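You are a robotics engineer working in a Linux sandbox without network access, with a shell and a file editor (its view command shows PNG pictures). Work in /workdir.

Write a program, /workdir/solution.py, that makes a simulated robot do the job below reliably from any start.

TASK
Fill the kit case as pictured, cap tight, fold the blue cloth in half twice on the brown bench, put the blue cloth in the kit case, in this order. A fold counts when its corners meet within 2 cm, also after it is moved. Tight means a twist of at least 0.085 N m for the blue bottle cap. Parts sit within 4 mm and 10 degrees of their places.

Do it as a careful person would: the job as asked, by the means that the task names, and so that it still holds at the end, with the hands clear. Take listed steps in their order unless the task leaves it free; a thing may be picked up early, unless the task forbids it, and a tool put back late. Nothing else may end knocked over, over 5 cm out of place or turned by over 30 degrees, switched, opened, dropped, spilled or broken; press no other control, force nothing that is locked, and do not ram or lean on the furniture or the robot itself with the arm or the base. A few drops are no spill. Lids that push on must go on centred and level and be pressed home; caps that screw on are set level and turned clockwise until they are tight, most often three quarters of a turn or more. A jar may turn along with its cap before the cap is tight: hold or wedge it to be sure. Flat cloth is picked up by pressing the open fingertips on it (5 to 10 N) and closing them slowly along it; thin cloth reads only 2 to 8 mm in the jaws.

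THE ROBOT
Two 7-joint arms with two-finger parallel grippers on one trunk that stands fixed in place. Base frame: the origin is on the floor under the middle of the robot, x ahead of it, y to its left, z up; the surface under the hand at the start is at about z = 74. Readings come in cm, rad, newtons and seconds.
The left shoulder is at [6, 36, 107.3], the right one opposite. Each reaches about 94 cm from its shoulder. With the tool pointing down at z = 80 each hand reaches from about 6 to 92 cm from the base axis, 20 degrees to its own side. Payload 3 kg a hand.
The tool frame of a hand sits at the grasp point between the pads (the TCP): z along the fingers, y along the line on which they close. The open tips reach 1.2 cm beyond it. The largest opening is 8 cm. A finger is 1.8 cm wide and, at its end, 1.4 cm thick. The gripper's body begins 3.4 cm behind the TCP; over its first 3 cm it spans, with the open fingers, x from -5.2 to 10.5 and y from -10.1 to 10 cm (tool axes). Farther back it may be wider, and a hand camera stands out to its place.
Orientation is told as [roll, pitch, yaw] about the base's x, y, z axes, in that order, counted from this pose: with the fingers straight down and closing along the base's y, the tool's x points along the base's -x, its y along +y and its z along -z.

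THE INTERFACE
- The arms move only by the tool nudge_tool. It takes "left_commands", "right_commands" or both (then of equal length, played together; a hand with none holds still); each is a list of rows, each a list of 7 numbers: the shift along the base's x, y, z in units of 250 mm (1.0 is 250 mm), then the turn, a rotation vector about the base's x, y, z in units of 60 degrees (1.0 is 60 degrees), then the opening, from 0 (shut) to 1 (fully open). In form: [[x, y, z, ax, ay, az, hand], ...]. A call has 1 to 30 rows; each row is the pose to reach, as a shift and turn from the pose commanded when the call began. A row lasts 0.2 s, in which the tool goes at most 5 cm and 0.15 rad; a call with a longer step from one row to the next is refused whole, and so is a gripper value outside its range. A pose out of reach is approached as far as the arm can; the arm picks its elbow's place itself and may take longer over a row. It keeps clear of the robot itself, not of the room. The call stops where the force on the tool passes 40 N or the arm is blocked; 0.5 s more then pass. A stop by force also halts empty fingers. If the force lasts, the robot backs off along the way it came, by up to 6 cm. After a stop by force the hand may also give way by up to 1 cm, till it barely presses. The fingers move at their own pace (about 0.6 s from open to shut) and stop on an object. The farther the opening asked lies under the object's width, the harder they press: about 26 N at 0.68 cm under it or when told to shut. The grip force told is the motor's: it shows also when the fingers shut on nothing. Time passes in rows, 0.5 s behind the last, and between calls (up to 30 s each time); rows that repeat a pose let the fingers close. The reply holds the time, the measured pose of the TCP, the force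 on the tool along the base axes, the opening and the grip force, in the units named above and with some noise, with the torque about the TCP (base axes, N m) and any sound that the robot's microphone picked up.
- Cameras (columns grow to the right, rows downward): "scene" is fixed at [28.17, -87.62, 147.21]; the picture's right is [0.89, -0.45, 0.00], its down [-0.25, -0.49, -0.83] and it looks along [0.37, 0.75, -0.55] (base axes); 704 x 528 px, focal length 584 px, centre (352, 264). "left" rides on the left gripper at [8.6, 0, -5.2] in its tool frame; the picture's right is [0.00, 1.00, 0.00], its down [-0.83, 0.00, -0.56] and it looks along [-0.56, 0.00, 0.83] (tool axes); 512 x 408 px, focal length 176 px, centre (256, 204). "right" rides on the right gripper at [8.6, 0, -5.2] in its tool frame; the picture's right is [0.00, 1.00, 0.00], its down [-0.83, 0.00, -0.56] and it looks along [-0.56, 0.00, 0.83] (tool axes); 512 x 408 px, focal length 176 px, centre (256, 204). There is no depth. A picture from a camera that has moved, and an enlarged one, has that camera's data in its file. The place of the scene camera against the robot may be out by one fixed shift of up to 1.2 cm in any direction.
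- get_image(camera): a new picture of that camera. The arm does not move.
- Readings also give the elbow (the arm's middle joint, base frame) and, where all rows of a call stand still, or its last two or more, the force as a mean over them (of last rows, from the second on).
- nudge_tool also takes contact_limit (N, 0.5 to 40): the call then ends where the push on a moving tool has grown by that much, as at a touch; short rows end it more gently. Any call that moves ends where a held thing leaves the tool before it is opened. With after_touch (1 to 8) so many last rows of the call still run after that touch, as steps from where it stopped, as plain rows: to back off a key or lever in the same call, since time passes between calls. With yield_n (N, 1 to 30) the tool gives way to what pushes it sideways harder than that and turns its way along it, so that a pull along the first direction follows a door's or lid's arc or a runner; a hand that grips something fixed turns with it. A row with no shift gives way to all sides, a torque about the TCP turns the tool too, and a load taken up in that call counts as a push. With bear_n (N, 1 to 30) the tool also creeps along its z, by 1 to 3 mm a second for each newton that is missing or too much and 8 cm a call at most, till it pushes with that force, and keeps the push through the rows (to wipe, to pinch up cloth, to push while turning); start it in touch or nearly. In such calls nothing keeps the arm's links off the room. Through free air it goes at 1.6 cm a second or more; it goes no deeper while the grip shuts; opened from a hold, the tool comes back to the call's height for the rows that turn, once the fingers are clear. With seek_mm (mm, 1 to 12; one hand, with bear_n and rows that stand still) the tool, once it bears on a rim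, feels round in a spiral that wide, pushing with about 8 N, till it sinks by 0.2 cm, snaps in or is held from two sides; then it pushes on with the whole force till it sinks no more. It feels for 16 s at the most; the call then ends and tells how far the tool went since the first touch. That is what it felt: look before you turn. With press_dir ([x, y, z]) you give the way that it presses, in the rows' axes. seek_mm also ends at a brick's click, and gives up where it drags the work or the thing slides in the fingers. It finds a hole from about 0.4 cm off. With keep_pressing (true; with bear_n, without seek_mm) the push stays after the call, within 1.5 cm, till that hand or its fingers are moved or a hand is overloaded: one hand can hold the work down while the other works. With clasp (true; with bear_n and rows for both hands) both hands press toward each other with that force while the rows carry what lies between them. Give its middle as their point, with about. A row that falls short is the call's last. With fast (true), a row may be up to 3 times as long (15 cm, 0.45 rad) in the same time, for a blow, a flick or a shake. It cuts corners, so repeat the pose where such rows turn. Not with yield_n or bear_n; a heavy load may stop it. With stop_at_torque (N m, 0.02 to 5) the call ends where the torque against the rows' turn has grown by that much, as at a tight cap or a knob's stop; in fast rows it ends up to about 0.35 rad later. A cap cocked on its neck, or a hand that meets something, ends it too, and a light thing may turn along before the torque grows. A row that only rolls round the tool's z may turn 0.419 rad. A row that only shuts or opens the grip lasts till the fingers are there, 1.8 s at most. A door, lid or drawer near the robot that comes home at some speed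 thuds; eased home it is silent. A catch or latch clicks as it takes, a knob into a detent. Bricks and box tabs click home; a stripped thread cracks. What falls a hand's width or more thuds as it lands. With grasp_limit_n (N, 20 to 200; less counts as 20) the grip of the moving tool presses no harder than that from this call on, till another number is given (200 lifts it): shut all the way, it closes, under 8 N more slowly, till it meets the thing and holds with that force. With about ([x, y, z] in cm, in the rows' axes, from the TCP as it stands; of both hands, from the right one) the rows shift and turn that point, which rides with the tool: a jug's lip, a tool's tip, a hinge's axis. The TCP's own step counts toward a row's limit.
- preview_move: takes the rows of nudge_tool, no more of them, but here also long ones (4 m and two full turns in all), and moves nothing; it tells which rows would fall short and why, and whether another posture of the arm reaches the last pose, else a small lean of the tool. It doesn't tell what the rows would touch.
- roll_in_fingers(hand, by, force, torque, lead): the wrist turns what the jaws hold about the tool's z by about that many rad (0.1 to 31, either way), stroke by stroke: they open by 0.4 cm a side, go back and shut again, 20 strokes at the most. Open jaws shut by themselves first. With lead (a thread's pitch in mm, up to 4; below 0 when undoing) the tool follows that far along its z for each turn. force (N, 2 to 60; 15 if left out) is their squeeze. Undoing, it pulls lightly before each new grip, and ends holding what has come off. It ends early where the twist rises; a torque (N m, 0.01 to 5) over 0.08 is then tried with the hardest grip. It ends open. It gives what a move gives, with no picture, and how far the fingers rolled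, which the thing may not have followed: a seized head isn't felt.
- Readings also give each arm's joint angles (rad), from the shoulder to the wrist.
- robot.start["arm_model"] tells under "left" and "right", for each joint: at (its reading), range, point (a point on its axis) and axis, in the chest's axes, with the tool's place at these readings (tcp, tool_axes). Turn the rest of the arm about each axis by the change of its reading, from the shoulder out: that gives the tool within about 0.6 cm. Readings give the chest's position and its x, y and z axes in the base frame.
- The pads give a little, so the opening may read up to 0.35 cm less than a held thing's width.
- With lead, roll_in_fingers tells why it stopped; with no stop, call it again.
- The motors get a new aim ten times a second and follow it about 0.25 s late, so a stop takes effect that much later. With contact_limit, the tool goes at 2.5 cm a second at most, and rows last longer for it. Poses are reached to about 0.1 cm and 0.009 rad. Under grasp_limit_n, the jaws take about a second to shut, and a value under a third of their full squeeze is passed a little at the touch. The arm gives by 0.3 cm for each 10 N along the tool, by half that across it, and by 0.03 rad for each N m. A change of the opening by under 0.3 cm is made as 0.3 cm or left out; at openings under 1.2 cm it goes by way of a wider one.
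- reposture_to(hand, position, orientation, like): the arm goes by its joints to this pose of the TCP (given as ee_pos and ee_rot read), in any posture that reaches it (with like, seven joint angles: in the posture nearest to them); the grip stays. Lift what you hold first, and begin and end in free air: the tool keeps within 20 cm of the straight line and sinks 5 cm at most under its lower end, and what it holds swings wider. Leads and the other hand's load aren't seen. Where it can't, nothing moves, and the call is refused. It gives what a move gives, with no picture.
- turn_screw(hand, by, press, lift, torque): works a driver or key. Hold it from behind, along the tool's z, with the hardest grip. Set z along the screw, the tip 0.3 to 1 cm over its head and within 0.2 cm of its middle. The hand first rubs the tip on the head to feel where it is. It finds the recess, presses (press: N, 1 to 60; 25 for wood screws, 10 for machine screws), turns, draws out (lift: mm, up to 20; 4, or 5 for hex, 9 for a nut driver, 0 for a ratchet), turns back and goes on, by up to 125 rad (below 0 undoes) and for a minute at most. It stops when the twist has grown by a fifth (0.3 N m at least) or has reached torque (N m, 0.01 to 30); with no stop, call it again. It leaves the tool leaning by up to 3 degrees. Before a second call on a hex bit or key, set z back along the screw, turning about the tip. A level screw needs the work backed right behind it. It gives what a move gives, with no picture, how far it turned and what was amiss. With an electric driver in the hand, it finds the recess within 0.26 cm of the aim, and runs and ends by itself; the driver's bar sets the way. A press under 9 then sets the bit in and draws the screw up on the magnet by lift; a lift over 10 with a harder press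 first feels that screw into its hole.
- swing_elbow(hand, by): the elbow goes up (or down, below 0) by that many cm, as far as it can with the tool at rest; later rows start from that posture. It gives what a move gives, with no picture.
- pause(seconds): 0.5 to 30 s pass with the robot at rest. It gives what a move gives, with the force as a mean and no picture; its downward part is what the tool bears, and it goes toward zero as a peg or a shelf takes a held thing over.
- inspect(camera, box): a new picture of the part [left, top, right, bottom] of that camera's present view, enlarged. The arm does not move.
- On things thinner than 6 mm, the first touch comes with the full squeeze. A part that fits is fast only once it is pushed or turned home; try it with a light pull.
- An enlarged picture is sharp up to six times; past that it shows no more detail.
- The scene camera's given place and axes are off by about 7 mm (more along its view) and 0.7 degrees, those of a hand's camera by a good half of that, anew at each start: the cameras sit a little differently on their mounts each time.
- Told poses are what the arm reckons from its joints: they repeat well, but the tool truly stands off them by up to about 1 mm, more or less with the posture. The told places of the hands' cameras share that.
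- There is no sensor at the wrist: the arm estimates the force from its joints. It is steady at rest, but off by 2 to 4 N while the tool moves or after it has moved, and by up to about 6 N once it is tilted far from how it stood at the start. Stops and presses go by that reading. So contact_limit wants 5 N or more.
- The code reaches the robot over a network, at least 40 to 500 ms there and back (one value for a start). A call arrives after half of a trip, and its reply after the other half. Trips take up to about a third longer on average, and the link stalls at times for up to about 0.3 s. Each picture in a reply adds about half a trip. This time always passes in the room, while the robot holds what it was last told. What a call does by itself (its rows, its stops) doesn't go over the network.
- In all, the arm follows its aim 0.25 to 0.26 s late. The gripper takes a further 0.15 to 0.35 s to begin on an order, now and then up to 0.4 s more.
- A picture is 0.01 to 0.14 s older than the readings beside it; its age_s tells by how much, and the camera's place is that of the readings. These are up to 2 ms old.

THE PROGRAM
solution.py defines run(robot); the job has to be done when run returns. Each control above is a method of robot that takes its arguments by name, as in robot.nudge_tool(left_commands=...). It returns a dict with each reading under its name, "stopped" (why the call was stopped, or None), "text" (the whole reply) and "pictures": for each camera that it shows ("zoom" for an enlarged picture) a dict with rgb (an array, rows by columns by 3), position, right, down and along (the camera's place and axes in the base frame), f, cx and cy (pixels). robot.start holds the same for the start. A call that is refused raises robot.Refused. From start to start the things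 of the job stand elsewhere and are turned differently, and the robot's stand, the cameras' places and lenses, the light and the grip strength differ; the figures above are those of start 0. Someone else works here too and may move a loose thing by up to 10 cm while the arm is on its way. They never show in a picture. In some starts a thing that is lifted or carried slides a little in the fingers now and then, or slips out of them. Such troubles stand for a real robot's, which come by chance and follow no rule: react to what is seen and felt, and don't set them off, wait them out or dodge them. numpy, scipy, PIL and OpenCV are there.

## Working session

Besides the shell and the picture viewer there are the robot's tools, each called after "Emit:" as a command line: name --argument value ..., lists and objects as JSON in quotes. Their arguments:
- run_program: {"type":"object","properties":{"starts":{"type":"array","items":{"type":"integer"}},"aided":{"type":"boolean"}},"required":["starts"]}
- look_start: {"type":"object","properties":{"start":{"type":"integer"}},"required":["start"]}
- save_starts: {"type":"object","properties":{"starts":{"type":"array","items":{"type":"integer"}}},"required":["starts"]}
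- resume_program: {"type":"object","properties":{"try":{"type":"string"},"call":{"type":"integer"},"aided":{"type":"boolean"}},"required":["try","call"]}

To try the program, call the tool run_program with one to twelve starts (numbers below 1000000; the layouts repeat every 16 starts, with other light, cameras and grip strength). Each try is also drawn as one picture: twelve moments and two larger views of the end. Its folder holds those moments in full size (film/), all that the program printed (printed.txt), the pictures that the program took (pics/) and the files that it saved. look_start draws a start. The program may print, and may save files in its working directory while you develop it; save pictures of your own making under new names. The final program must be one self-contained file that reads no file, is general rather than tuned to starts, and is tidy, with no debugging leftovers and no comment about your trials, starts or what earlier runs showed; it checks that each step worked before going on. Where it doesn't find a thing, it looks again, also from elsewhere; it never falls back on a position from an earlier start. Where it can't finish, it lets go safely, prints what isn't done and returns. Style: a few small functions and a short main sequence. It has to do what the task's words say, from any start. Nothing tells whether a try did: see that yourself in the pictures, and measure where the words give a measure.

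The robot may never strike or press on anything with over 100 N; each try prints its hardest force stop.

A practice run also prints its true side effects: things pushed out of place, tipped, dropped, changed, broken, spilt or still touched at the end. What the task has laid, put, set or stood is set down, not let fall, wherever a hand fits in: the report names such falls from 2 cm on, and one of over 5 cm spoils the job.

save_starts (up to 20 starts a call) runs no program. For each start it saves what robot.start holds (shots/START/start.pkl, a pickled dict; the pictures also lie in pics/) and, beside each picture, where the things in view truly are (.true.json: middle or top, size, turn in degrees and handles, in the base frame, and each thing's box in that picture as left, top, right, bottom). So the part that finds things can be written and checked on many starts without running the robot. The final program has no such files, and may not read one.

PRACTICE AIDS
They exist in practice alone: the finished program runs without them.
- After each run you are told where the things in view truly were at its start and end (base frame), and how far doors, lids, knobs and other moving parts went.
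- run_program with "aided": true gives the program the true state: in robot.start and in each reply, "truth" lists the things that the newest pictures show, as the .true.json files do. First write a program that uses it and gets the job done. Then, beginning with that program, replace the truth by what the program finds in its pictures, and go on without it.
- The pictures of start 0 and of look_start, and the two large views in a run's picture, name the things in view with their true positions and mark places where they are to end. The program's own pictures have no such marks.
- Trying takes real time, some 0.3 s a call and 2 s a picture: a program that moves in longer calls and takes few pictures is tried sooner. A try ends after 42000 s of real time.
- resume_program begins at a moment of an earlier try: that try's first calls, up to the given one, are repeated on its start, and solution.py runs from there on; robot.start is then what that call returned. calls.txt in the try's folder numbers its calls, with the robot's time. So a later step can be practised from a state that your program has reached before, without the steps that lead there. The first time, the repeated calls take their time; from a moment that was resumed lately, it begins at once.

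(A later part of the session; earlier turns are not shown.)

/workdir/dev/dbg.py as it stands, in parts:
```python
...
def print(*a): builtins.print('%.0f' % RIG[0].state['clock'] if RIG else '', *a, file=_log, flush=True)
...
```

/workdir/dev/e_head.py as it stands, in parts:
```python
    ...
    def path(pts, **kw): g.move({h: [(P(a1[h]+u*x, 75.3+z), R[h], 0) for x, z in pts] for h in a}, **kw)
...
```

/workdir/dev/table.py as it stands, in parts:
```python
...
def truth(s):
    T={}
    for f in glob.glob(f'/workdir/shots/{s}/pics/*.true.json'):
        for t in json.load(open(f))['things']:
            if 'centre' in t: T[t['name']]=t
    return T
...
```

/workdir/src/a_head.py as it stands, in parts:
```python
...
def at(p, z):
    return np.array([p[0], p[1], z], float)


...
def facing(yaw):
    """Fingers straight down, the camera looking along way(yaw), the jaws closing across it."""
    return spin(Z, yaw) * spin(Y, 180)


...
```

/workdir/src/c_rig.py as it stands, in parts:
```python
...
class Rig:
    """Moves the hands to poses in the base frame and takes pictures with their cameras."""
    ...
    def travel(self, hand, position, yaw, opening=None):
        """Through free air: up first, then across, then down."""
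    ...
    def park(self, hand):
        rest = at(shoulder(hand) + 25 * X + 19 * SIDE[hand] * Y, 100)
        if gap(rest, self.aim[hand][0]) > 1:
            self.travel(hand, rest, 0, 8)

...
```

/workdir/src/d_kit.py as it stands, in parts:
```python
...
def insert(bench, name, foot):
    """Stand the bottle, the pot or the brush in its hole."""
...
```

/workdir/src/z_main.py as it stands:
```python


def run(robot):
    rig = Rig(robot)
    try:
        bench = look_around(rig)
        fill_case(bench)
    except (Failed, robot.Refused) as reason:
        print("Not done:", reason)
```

View /workdir/tmp/a.png

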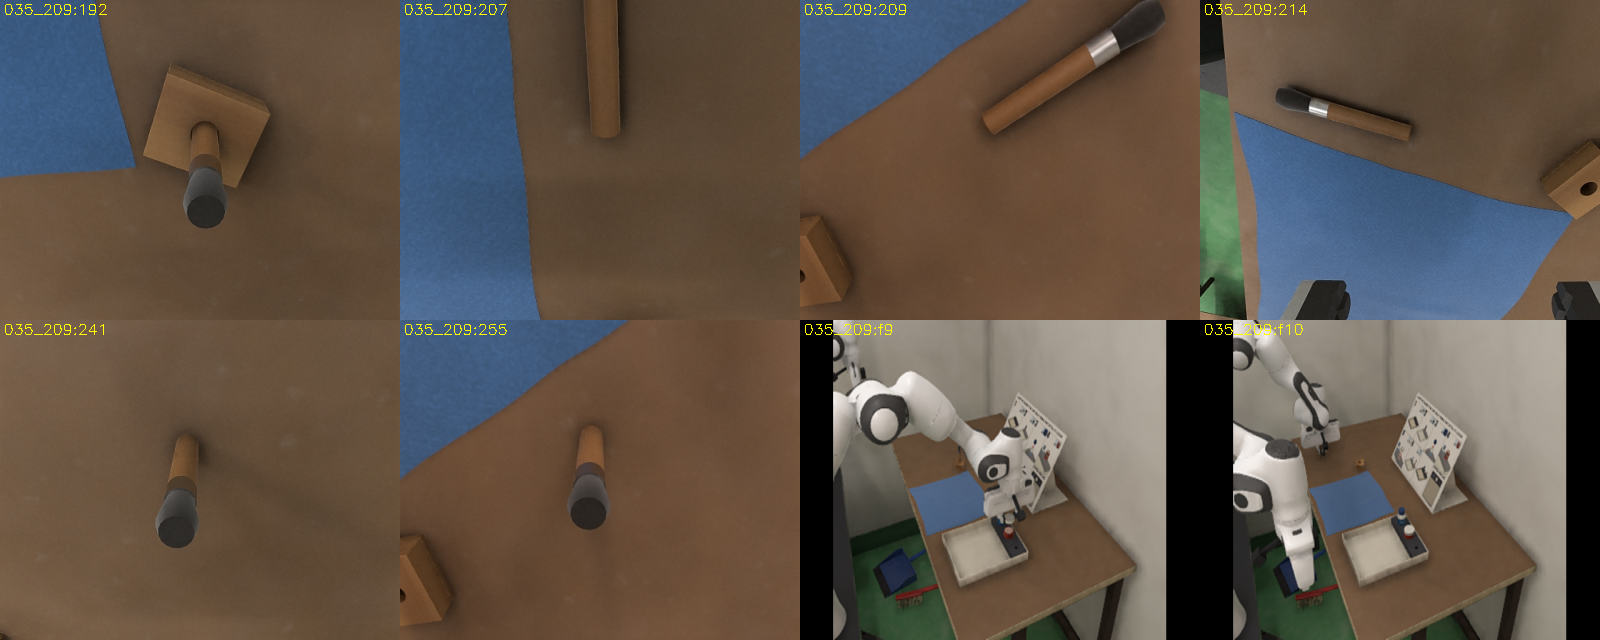

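```bash
cd /workdir; cat > dev/g1.py <<'EOF'

def run(robot):
    rig = Rig(robot); rig.park("left"); rig.park("right")
    rig.travel("left", at((40, 36), 89), 0)
    p0, r0, _ = rig.aim["left"]; first = True
    for x, y in ((26, 22), (26, 36), (26, 50), (30, 22), (30, 36), (30, 50), (34, 22), (34, 36), (34, 50), (37, 36)):
        out = []
        for yaw in range(-150, 151, 30):
            rows = [np.r_[(p - p0) / 25, (facing(w) * r0.inv()).as_rotvec() * 3 / np.pi, .7].tolist() for p, w in ((p0, yaw / 2), (p0, yaw), (at((x, y), 87), yaw), (at((x, y), 75.4), yaw))]
            t = robot.preview_move(left_commands=rows)["text"]
            if first: builtins.print(t[:900]); first = False
            import re
            m = re.findall(r'row (\d): ([^;]*); short by ([\d.]+)', t)
            out.append('%d:%s' % (yaw, ','.join('%s%s%s' % (a, 'B' if 'body' in b else 'J', c) for a, b, c in m) or 'ok'))
        builtins.print(x, y, ' '.join(out))
EOF
cd src; cat a_head.py b_see.py c_rig.py d_kit.py z_main.py ../dev/dbg.py ../dev/g1.py > ../solution.py; cd ..; python3 - <<'EOF'
import sys; sys.path.insert(0,'dev')
import io, contextlib
with contextlib.redirect_stdout(io.StringIO()):
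    from table import truth
import numpy as np
for s in range(16):
    t=truth(s)
    print(s, ' '.join('%s(%.0f,%.0f|%.0f,%.0f)'%(k.split()[-1],*v['centre'][:2],np.hypot(v['centre'][0]-6,v['centre'][1]-36),np.hypot(v['centre'][0]-6,v['centre'][1]+36)) for k,v in t.items() if k.split()[-1] in('bottle','cap','pot','lid','brush','cloth')))
EOF
```

```text
0 bottle(72,45|66,105) pot(43,41|37,85) brush(71,37|65,97) cap(42,31|37,76) lid(53,33|47,83) cloth(52,6|54,62)
1 bottle(55,30|50,83) pot(66,22|61,83) brush(72,18|68,85) cap(52,22|48,75) lid(76,31|70,97) cloth(61,-1|66,65)
2 bottle(42,36|37,81) pot(39,20|37,65) brush(58,30|53,84) cap(45,18|43,67) lid(51,25|46,76) cloth(47,-3|57,53)
3 bottle(40,26|35,71) pot(70,16|67,82) brush(52,34|46,84) cap(65,41|59,97) lid(41,39|35,83) cloth(57,5|60,66)
4 bottle(42,38|37,83) pot(52,26|47,77) brush(59,34|53,88) cap(58,27|53,82) lid(41,31|36,76) cloth(49,2|55,58)
5 bottle(52,22|48,74) pot(72,29|66,92) brush(55,28|50,81) cap(68,20|64,84) lid(50,36|44,84) cloth(60,-2|66,64)
6 bottle(42,17|41,65) pot(48,26|43,75) brush(66,29|60,88) cap(34,20|32,62) lid(75,18|71,87) cloth(42,-1|52,50)
7 bottle(38,48|34,90) pot(34,35|28,77) brush(59,24|54,80) cap(48,22|45,71) lid(32,25|28,66) cloth(36,4|44,50)
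8 bottle(48,26|43,75) pot(53,19|50,73) brush(74,18|71,87) cap(42,17|41,64) lid(70,35|64,96) cloth(57,-3|64,61)
9 bottle(47,24|43,72) pot(38,25|34,69) brush(72,19|68,85) cap(57,24|52,79) lid(64,21|60,82) cloth(57,-4|65,61)
10 bottle(39,37|33,80) pot(49,32|43,81) brush(52,39|46,88) cap(43,54|41,97) lid(36,29|31,71) cloth(53,7|55,64)
11 bottle(42,29|37,75) pot(34,25|31,67) brush(65,18|61,79) cap(48,33|42,81) lid(54,28|49,81) cloth(47,-4|57,52)
12 bottle(65,28|59,87) pot(49,22|45,72) brush(71,20|67,86) cap(58,33|53,86) lid(45,28|40,75) cloth(50,-7|61,52)
13 bottle(49,33|43,82) pot(54,24|49,77) brush(64,19|60,80) cap(47,21|44,70) lid(65,35|59,92) cloth(57,-3|64,61)
14 bottle(63,29|57,86) pot(58,37|53,90) brush(51,27|46,78) cap(31,30|26,71) lid(40,25|36,70) cloth(43,1|51,52)
15 bottle(58,35|52,88) pot(41,33|35,77) brush(58,20|54,76) cap(33,17|33,60) lid(26,21|25,60) cloth(42,-2|52,49)
```

Emit:
run_program --starts '[215]' --aided true

```text
start 215: the program ran to its end; ended at 20 s after 113 calls; force stops 0; side effects: none; picture: runs/036_start215/film.png
truly, at the start (base frame, cm): silver dip bottle middle [37.9, 48.3, 77.6], turned 138.0 degrees; red polish pot middle [33.7, 35.4, 76.1], turned 39.0 degrees; round brush middle [59.0, 23.6, 79.2], turned 81.0 degrees; blue bottle cap middle [48.4, 21.5, 74.8], turned -63.0 degrees; white pot lid middle [31.5, 24.7, 74.5], turned -101.0 degrees; blue cloth middle [36.0, 3.5, 74.0], its own corners [[19.8, 18.6, 74.1], [20.9, -11.6, 74.1], [51.3, -11.0, 74.1], [50.1, 19.2, 74.1]], 100% lying open; brown bench top [54.0, 3.0, 74.0], turned -90.0 degrees; kit case top [36.0, -27.0, 74.4], turned -90.0 degrees; brush block middle [59.0, 23.6, 75.2], turned -99.0 degrees; kit case middle [39.0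, -27.0, 75.5], turned -90.0 degrees; care kit leaflet middle [76.8, -5.4, 87.3], turned -91.0 degrees
truly, at the end (base frame, cm): silver dip bottle middle [37.9, 48.3, 77.6], turned 138.0 degrees; red polish pot middle [33.7, 35.4, 76.1], turned 39.0 degrees; round brush middle [59.0, 23.6, 79.2], turned 81.0 degrees; blue bottle cap middle [48.4, 21.5, 74.8], turned -63.0 degrees; white pot lid middle [31.5, 24.7, 74.5], turned -101.0 degrees; blue cloth middle [36.0, 3.5, 74.0], its own corners [[19.8, 18.6, 74.1], [20.9, -11.6, 74.1], [51.3, -11.0, 74.1], [50.1, 19.2, 74.1]], 100% lying open; brown bench top [54.0, 3.0, 74.0], turned -90.0 degrees; kit case top [36.0, -27.0, 74.4], turned -90.0 degrees; brush block middle [59.0, 23.6, 75.2], turned -99.0 degrees; kit case middle [39.0, -27.0, 75.5], turned -90.0 degrees
left hand would fall short: row 3, 4 (row 3: joint 2, 4 at its end (1 is at the shoulder); short by 5.0 cm and 0.0 rad; another posture of the arm reaches the last pose)
26 22 -150:3J5.0 -120:3J5.0 -90:3J5.0 -60:3J5.0 -30:3J5.0 0:3J5.0 30:3J5.0 60:3J5.0 90:3J5.0 120:3J5.0 150:3J7.5
26 36 -150:3B7.8 -120:3B7.8 -90:3B7.8 -60:3B7.8 -30:3J6.2 0:3J6.0 30:3J6.5 60:3J6.5 90:3J6.5 120:3J6.5 150:3J6.5
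26 50 -150:3B9.6 -120:3J5.0 -90:3J5.0 -60:3J5.0 -30:3J5.0 0:3J5.0 30:3J5.0 60:3J5.0 90:3J5.0 120:3J5.0 150:3J5.0
30 22 -150:ok -120:ok -90:ok -60:ok -30:ok 0:ok 30:ok 60:ok 90:ok 120:ok 150:3J5.2
30 36 -150:3J2.0 -120:3J2.0 -90:3J2.0 -60:3J2.0 -30:3J2.0 0:3J2.1 30:3J2.1 60:3J2.1 90:3J2.1 120:3J2.1 150:3J2.0
30 50 -150:3B0.4 -120:4J1.7 -90:ok -60:ok -30:ok 0:ok 30:ok 60:ok 90:ok 120:ok 150:ok
34 22 -150:ok -120:ok -90:ok -60:ok -30:ok 0:ok 30:ok 60:ok 90:ok 120:ok 150:3J2.9
34 36 -150:4J1.1 -120:ok -90:ok -60:ok -30:ok 0:ok 30:ok 60:ok 90:ok 120:ok 150:ok
34 50 -150:ok -120:ok -90:ok -60:ok -30:ok 0:ok 30:ok 60:ok 90:ok 120:ok 150:ok
37 36 -150:ok -120:ok -90:ok -60:ok -30:ok 0:ok 30:ok 60:ok 90:ok 120:ok 150:ok
```

```bash
cd /workdir; for r in 026 027; do for d in $(ls -d runs/${r}_* | sort -t t -k3 -n); do echo "$(basename $d | sed 's/.*start//') $(grep -E 'f1err|fold2' $d/log.txt | cut -c1-110 | tr '\n' ' ')"; done; done; tail -20 runs/026_start0/solution.py
```

```text
0 f1err [ 1.6 -1. ] [-0.2  0.5] [75.2 75.6] 75.7 fold2 x  2.0  0.4 -0.5  y -0.9 -0.3 -1.1  z 0.0 0.4 1.4 top 3.0 0.27 SP 2.9 
16 f1err [ 0.6 -0.8] [-0.3  0.4] [75.4 75.6] 76.0 fold2 x  1.6  0.1 -0.5  y -0.8 -0.1 -0.9  z 0.0 0.4 1.3 top 3.4 0.26 SP 2.5 
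32 f1err [ 0.7 -0.8] [-0.1  0.4] [75.4 75.5] 76.0 fold2 x  1.6  0.0 -0.3  y -0.9 -0.4 -1.7  z 0.0 0.3 1.3 top 2.8 0.28 SP 2.4 
48 f1err [ 0.9 -0.9] [-0.6  0.2] [75.5 75.6] 76.0 fold2 x  1.8  0.0 -0.3  y -0.9 -0.4 -1.5  z 0.6 0.4 1.4 top 3.2 0.27 SP 2.3 
64 f1err [ 1. -1.] [-0.4  0.4] [75.4 75.6] 75.9 fold2 x  1.8  0.2 -0.3  y -0.9 -0.3 -1.2  z 0.0 0.4 1.5 top 3.0 0.27 SP 2.6 
80 f1err [ 0.9 -0.8] [0.3 0.5] [75.4 75.6] 75.8 fold2 x  1.8 -0.2 -2.9  y -0.9 -0.2 -2.3  z 0.4 0.4 2.9 top 3.0 0.26 SP 5.5 
96 f1err [ 1.9 -1.7] [0.3 1.1] [74.3 74.9] 76.0 fold2 x  1.8  0.0 -0.3  y -1.0 -0.7 -1.4  z 0.0 0.4 0.8 top 3.1 0.28 SP 2.3 
112 f1err [ 1.6 -1.7] [0. 1.] [75.3 74.6] 76.0 fold2 x  1.9 -0.2 -0.2  y -1.2 -0.8 -1.3  z 0.0 0.3 0.8 top 2.9 0.27 SP 2.2 
128 f1err [ 1.7 -1.7] [0.4 1.2] [74.1 74.7] 75.9 fold2 x  1.8 -0.4 -0.5  y -1.0 -0.6 -1.4  z 0.0 0.4 0.9 top 3.0 0.27 SP 2.5 
144 f1err [ 1.9 -1.7] [0.4 0.8] [75.1 74.8] 76.0 fold2 x  2.0  0.0 -0.3  y -1.3 -0.4 -1.0  z 0.0 0.2 0.5 top 3.3 0.26 SP 2.4 
160 f1err [ 2.2 -1.5] [-0.2  0.1] [74.5 74.6] 75.8 fold2 x  2.2 -0.8 -0.4  y -1.3 -0.7 -1.8  z 0.0 0.2 0.8 top 3.5 0.28 SP 3.1 
176 f1err [ 2.2 -1.1] [0.1 0.4] [74.6 74.1] 75.8 fold2 x  2.1 -0.2 -0.4  y -1.0 -0.3 -1.0  z 0.0 0.3 1.2 top 3.6 0.28 SP 2.8 
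0 f1err [-3.4 -0.1] [-3.4  0.7] [75.1 74.7] 76.0 fold2 x  1.0  0.5 -0.7  y -0.1  0.0 -1.0  z 0.0 0.4 2.0 top 2.9 0.26 SP 2.8 
16 f1err [ 1.4 -1.5] [-0.7  0. ] [75.  75.6] 75.8 fold2 x  1.6  0.0 -0.3  y -1.2  0.1 -1.0  z 0.0 0.3 1.3 top 3.5 0.26 SP 2.3 
32 f1err [ 1.1 -0.8] [-1.  -0.1] [74.9 75.6] 75.8 fold2 x  1.3 -0.6 -0.6  y -0.5  0.5 -0.6  z 0.1 0.4 1.8 top 3.5 0.26 SP 2.6 
48 f1err [ 1.  -0.9] [-0.4  0.3] [74.7 75.6] 75.7 fold2 x  1.2  0.2 -0.3  y -0.5 -0.1 -1.1  z 0.1 0.4 2.2 top 3.0 0.25 SP 2.6 
64 f1err [ 0.5 -0.8] [-1.2  0. ] [74.8 75.6] 75.9 fold2 x  0.9 -0.4 -0.3  y -0.6  0.0 -0.8  z 0.0 0.4 1.6 top 3.1 0.26 SP 2.0 
80 f1err [-4.2 -1.4] [-1.  0.] [74.2 75.6] 76.0 fold2 x -3.5  0.1 -0.3  y -0.9 -0.6 -1.3  z 0.1 0.3 1.7 top 3.3 0.25 SP 3.6 
96 f1err [0.7 0.1] [-0.2  1.2] [75.2 75.6] 75.8 fold2 x  1.0 -0.4 -1.0  y  0.2 -1.2 -1.0  z 0.8 0.4 2.2 top 3.4 0.26 SP 2.7 
112 f1err [-4.3 -0.3] [-3.3  0.2] [74.2 74.5] 75.8 fold2 x -5.6 -3.5 -0.8  y -0.4 -2.8 -1.9  z 0.1 1.0 4.2 top 4.3 0.25 SP 6.5 
128 f1err [-3.8 -0.7] [-3.9 -0.2] [74.3 74.5] 76.0 fold2 x  1.0  0.4 -0.5  y -0.8 -0.2 -0.9  z 1.5 1.2 1.7 top 3.1 0.27 SP 2.0 
144 f1err [-4.1 -0.8] [-3.5 -0.2] [74.2 74.6] 75.7 fold2 x -4.0 -1.3 -0.6  y -0.2 -0.9 -2.4  z 0.1 0.9 3.4 top 3.5 0.26 SP 5.2 
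160 f1err [ 0.2 -0.3] [-0.7  0.9] [75.6 75.6] 75.9 fold2 x  1.4  0.0 -0.4  y -0.3  0.0 -0.9  z 0.2 0.3 1.6 top 3.0 0.27 SP 2.4 
176 f1err [-4.2 -0.6] [-3.6  0. ] [74.3 74.6] 76.0 fold2 x -4.7 -2.5 -0.1  y -0.4 -1.0 -2.7  z 0.1 0.3 3.1 top 3.2 0.25 SP 6.0 
    if kind in ('corner', 'vertex', 'M'):
        d = {'corner': -w, 'vertex': w, 'M': dirn(y-45)}[kind]; t = t if kind == 'corner' else k[np.argmin(k@d)]
        R = facing((ang(d)+90) % 180-90); a, b = t+d*(par[0]-3.5), t+d*par[0]
        z = press({h: a}, {h: R}, 8, .05, top=76., z=75.15)[h]
        g.move({h: [(P(a, z), None, 8), (P(b, z), None, 8)]+[(P(b, z), None, 8*(1-k/14)) for k in range(1, 15)]}, step=.5, hold=3)
    else:
        O, s = par
        d, e = {'end': (-v, u*(t@u-s)+v*(k@v).max()), 'crease': (v, u*(t@u-s)+v*(k@v).min())}[kind]
        R = facing(y); b = pinch({h: e}, d, {h: R}, O, 18/O, .15)[h]
    Z(h); S2('  grip')
    end = b+case-(4.5, 0)-mid; L = 2*(mid-b)@d+4
    g.move({h: [tip(b, 3, R), tip(b+d*4, L+5, R), tip(end+d*6, L+5, R)]}, step=1.5); g.zoom('scene', g.pos(h)-8*UP, 18)
    g.move({h: [tip(end+d*6, L-1, R), tip(end+d*2, 5, R), tip(end, 1, R)]}, step=1.2)
    g.move({h: [tip(end-d*(1 if len(par) > 1 else 0), 1, R, 4)]}, rows=4, hold=2)
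    g.move({h: [tip(end-d, 6, R, 4), (P(case-(1, 0), 88), facing(0), 8)]}, step=1.5); Z(h); S2('case ')
def run(robot):
    setup(robot)
    print('variant', VARS[VAR])
    fold1s(*VARS[VAR][0]); flip(); carry2(*VARS[VAR][1])
VARS = [(f, c) for f in ((4.5, 3.5), (5, 6)) for c in (('corner', 3), ('vertex', 3), ('M', 3), ('end', 5, 7), ('end', 6.5, 5), ('crease', 8, 7.5))]
```

```bash
cd /workdir; ls runs/026_start0/pics | grep png | tr '\n' ' '; python3 - <<'EOF'
import cv2,glob,numpy as np
rows=[]
for s in (0,96,160):
    fs=[f for f in sorted(glob.glob(f'runs/026_start{s}/pics/*.png')) if '/000_' not in f]
    rows.append(np.hstack([cv2.resize(cv2.imread(f),(512,408)) for f in fs[:3]]))
cv2.imwrite('tmp/a.png',np.vstack(rows))
EOF
```

```text
000_left.png 000_right.png 000_scene.png 008_left.png 014_zoom.png 028_zoom.png 034_zoom.png 038_zoom.png 044_zoom.png 
```

View /workdir/tmp/a.png

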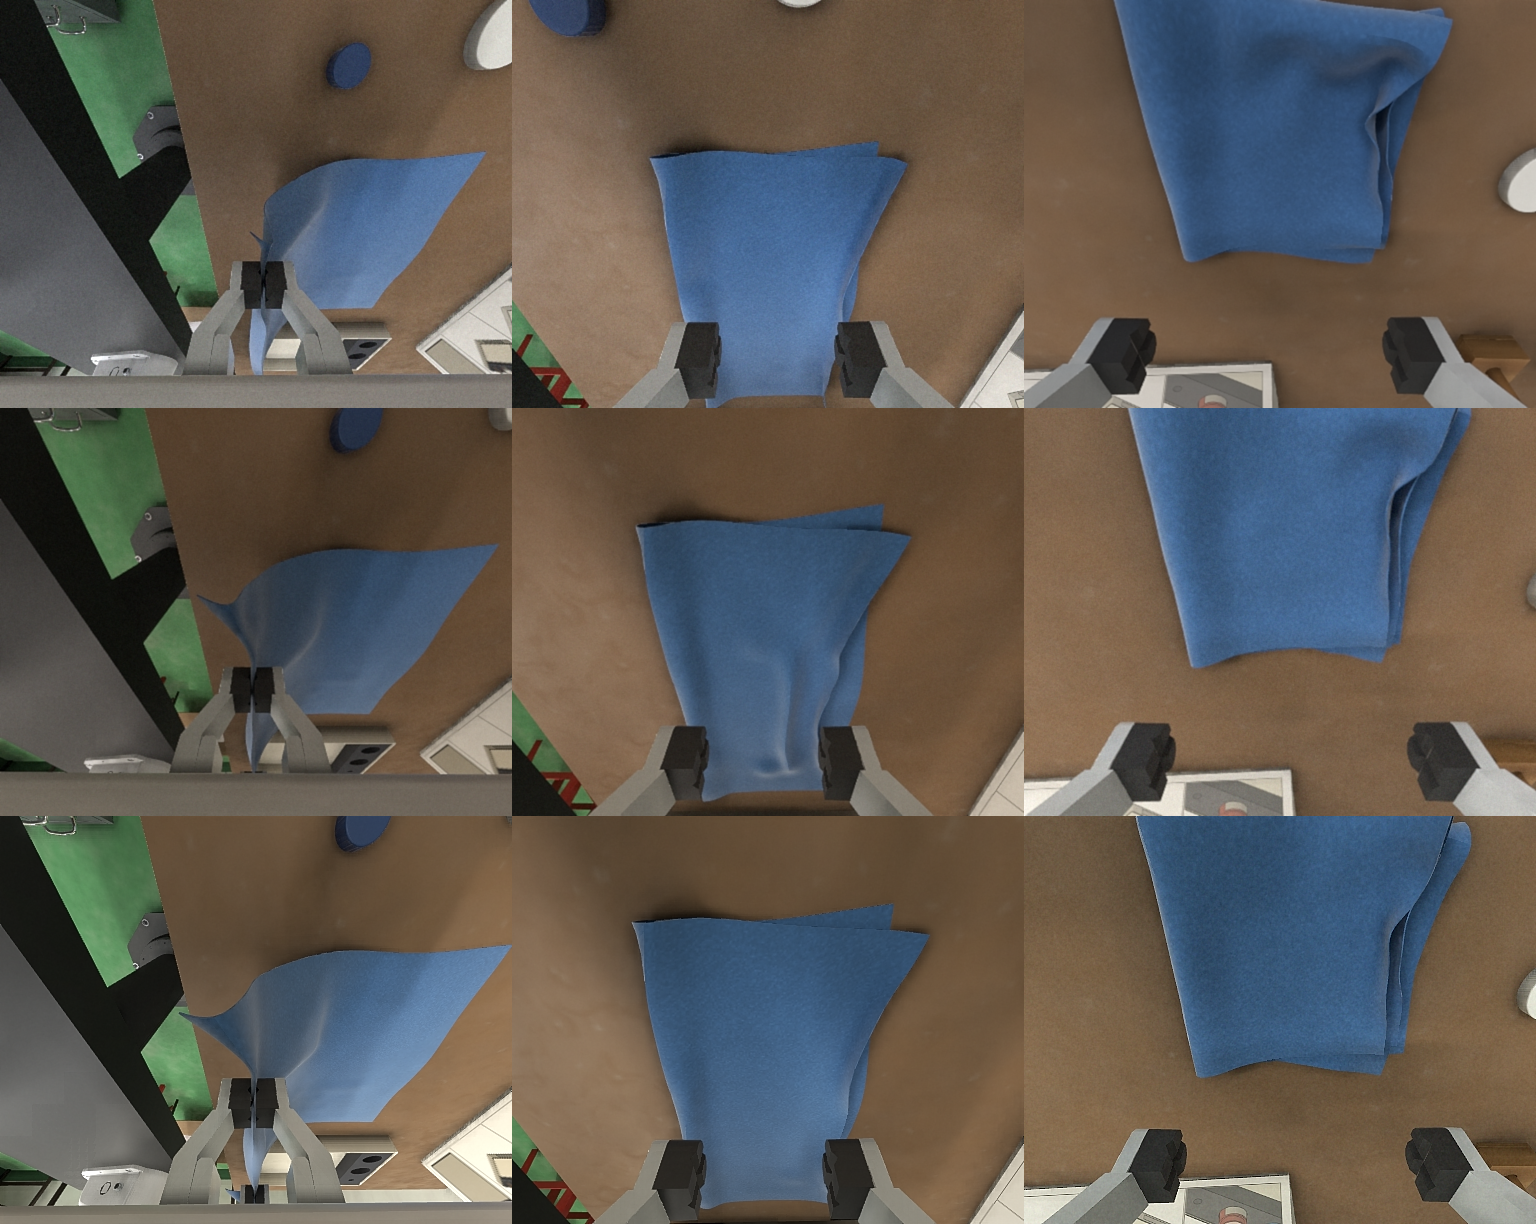

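```bash
cd /workdir; for d in runs/026_start{48,64,144,160} runs/027_start{0,16,32,48,64,96,128,160}; do echo "$(basename $d) $(head -1 $d/log.txt | cut -c8-80) $(grep -E 'shut' $d/log.txt | tr '\n' ' ')"; grep -E 'pat|grip|case' $d/log.txt | cut -c1-90; done
```

```text
026_start48  ((4.5, 3.5), ('end', 5, 7))   shut 0.22 0.22   shut 0.38   shut 0.62 
  grip x  2.7  0.9  1.2  y -0.4 -0.7 -2.2  z 1.4 1.9 3.0 top 3.4 0.23 SP 3.9
case  x  2.2  0.7  0.8  y -0.2  0.0 -0.7  z 0.1 0.0 1.0 top 3.9 0.22 SP 2.2
026_start64  ((4.5, 3.5), ('end', 6.5, 5))   shut 0.22 0.22   shut 0.54   shut 0.4 
  grip x  2.1  1.0  0.5  y  0.2  0.9 -2.9  z 1.0 2.7 4.3 top 4.8 0.23 SP 5.2
case  x  2.2  0.8  0.1  y -0.4  1.2  1.2  z 0.0 0.0 0.5 top 3.4 0.23 SP 2.7
026_start144  ((5, 6), ('end', 5, 7))   shut 0.37 0.48   shut 0.37   shut 0.3 
  grip x  2.5  1.7  1.9  y  0.1 -0.2 -1.8  z 0.2 1.2 2.2 top 4.1 0.24 SP 3.4
case  x  0.8  2.8  2.7  y -0.6 -0.5 -0.6  z 0.1 0.3 0.8 top 6.6 0.21 SP 2.9
026_start160  ((5, 6), ('end', 6.5, 5))   shut 0.23 0.49   shut 0.36   shut 0.67 
  grip x  3.1  1.6  1.8  y  0.3 -2.5 -3.3  z 0.9 3.1 3.3 top 3.4 0.24 SP 5.0
case  x  2.6  0.1  0.2  y -0.7 -0.7 -0.9  z 0.0 1.5 1.7 top 3.3 0.22 SP 2.9
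027_start0  ((4.5, 3.5), ('end', 5, 7, 12, 1.5))   shut 0.24 0.24   shut 0.36   shut 0.41 
  pat x  1.1  0.7 -0.6  y -0.1  0.0 -0.7  z 0.0 0.2 0.9 top 2.9 0.26 SP 2.0
  grip x  1.4  0.7  0.5  y  0.3  0.1 -2.0  z 0.3 0.4 3.6 top 3.7 0.24 SP 4.1
case  x  7.1  7.0  6.8  y  5.0  4.7  4.1  z 0.0 0.3 1.8 top 3.6 0.25 SP 8.7
  pat x  7.5  7.7  6.9  y  5.2  4.9  4.3  z 0.0 0.1 0.4 top 2.5 0.26 SP 9.1
027_start16  ((4.5, 3.5), ('end', 6.5, 7, 12, 1.5))   shut 0.23 0.2   shut 0.57   shut 0.48 
  pat x  1.6  0.2 -0.3  y -1.1  0.2 -0.9  z 0.0 0.2 0.8 top 3.5 0.26 SP 2.1
  grip x  2.4  0.8  1.6  y -0.3  0.5 -1.9  z 0.2 1.3 4.4 top 4.5 0.24 SP 5.1
case  x  1.7  0.2  0.3  y -0.4  1.3  0.6  z 0.1 0.1 0.5 top 3.4 0.26 SP 2.3
  pat x  1.7  0.5  0.3  y -0.4  1.4  0.7  z 0.1 0.1 0.2 top 3.4 0.26 SP 2.2
027_start32  ((4.5, 3.5), ('free', 5, 7, 12, 1.5))   shut 0.19 0.19   shut 0.46   shut 0.27 
  pat x  1.4 -0.2 -0.5  y -0.5  0.5 -0.5  z 0.1 0.2 0.7 top 3.5 0.26 SP 2.0
  grip x -0.4 -0.3 -3.2  y -0.7  0.2 -1.6  z 2.0 0.4 3.8 top 3.9 0.23 SP 5.2
case  x -5.0 -5.8 -4.7  y  8.0  6.5  8.7  z 0.0 0.0 0.9 top 5.9 0.23 SP 9.9
  pat x -5.0 -5.8 -4.6  y  8.0  6.5  8.8  z 0.0 0.0 0.4 top 5.9 0.23 SP 9.9
027_start48  ((4.5, 3.5), ('free', 6.5, 7, 12, 1.5))   shut 0.22 0.21   shut 0.51   shut 0.74 
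  pat x  1.3  0.6 -0.2  y -0.5 -0.1 -0.9  z 0.0 0.4 1.0 top 3.0 0.26 SP 1.8
  grip x  0.0  0.3 -0.1  y -0.5  0.0 -0.5  z 0.0 1.3 1.6 top 2.9 0.22 SP 1.7
case  x -8.8 -8.9 -7.8  y  2.6  2.9  2.7  z -0.5 -0.5 -0.4 top 3.3 0.24 SP 9.4
  pat x -9.0 -9.1 -8.0  y  2.6  2.9  3.0  z 0.0 0.0 0.1 top 3.3 0.25 SP 9.6
027_start64  ((4.5, 3.5), ('free', 5, 7, 25, 3.8))   shut 0.22 0.22   shut 0.47   shut 0.43 
  pat x  1.0 -0.1 -0.2  y -0.6  0.0 -0.6  z 0.0 0.2 0.7 top 3.1 0.26 SP 1.4
  grip x -2.5 -3.5 -3.6  y -0.3 -0.9 -0.8  z 2.3 3.5 4.0 top 4.1 0.23 SP 5.4
case  x -6.8 -6.5 -5.7  y  4.2  5.5  6.0  z 0.0 0.1 0.8 top 5.6 0.25 SP 8.5
  pat x -6.9 -6.6 -5.8  y  4.1  5.7  6.0  z 0.0 0.0 0.2 top 5.6 0.25 SP 8.7
027_start96  ((4.5, 2.2), ('end', 5, 7, 12, 1.5))   shut 0.23 0.23   shut 0.36   shut 0.3 
  pat x  1.2 -1.0 -0.5  y  0.2 -1.0 -1.2  z 0.7 0.2 1.0 top 3.3 0.26 SP 2.6
  grip x -1.2 -1.9 -1.5  y -0.5 -1.3 -2.0  z 4.0 2.6 3.9 top 4.1 0.23 SP 4.6
case  x -1.7 -1.4  1.7  y 14.8 13.4 13.4  z 0.0 0.1 1.5 top 3.8 0.25 SP 14.9
  pat x  0.6  0.1  2.1  y 14.8 13.7 13.4  z -0.1 0.0 1.3 top 3.7 0.25 SP 14.8
027_start128  ((4.5, 2.2), ('free', 5, 7, 12, 1.5))   shut 0.2 0.23   shut 0.36   shut 0.26 
  pat x  2.1  0.6 -0.2  y -0.9 -0.2 -1.0  z 0.0 0.1 0.8 top 3.1 0.27 SP 2.4
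  grip x  1.2  0.7 -0.1  y -2.3 -1.8 -2.6  z 1.3 0.7 1.9 top 3.3 0.25 SP 3.2
case  x -2.3 -2.6 -1.7  y  8.1  7.0  7.2  z 0.0 0.0 0.2 top 6.4 0.21 SP 8.4
  pat x -2.3 -2.7 -1.7  y  8.1  7.1  7.3  z 0.0 0.0 0.2 top 6.3 0.21 SP 8.4
027_start160  ((4.5, 2.2), ('free', 5, 7, 25, 3.8))   shut 0.23 0.23   shut 0.38   shut 0.65 
  pat x  1.4  0.2 -0.4  y -0.3  0.0 -0.7  z 0.0 0.1 0.9 top 3.0 0.27 SP 2.1
  grip x  1.3  0.0 -0.4  y -1.3  0.1 -1.4  z 0.6 0.8 2.3 top 2.9 0.24 SP 2.7
case  x -6.1 -6.0 -5.2  y  7.8  8.0  7.8  z 0.0 0.0 0.1 top 3.7 0.24 SP 10.0
  pat x -6.0 -6.1 -5.2  y  7.9  8.0  7.9  z -0.1 -0.1 0.1 top 3.8 0.24 SP 10.1
```

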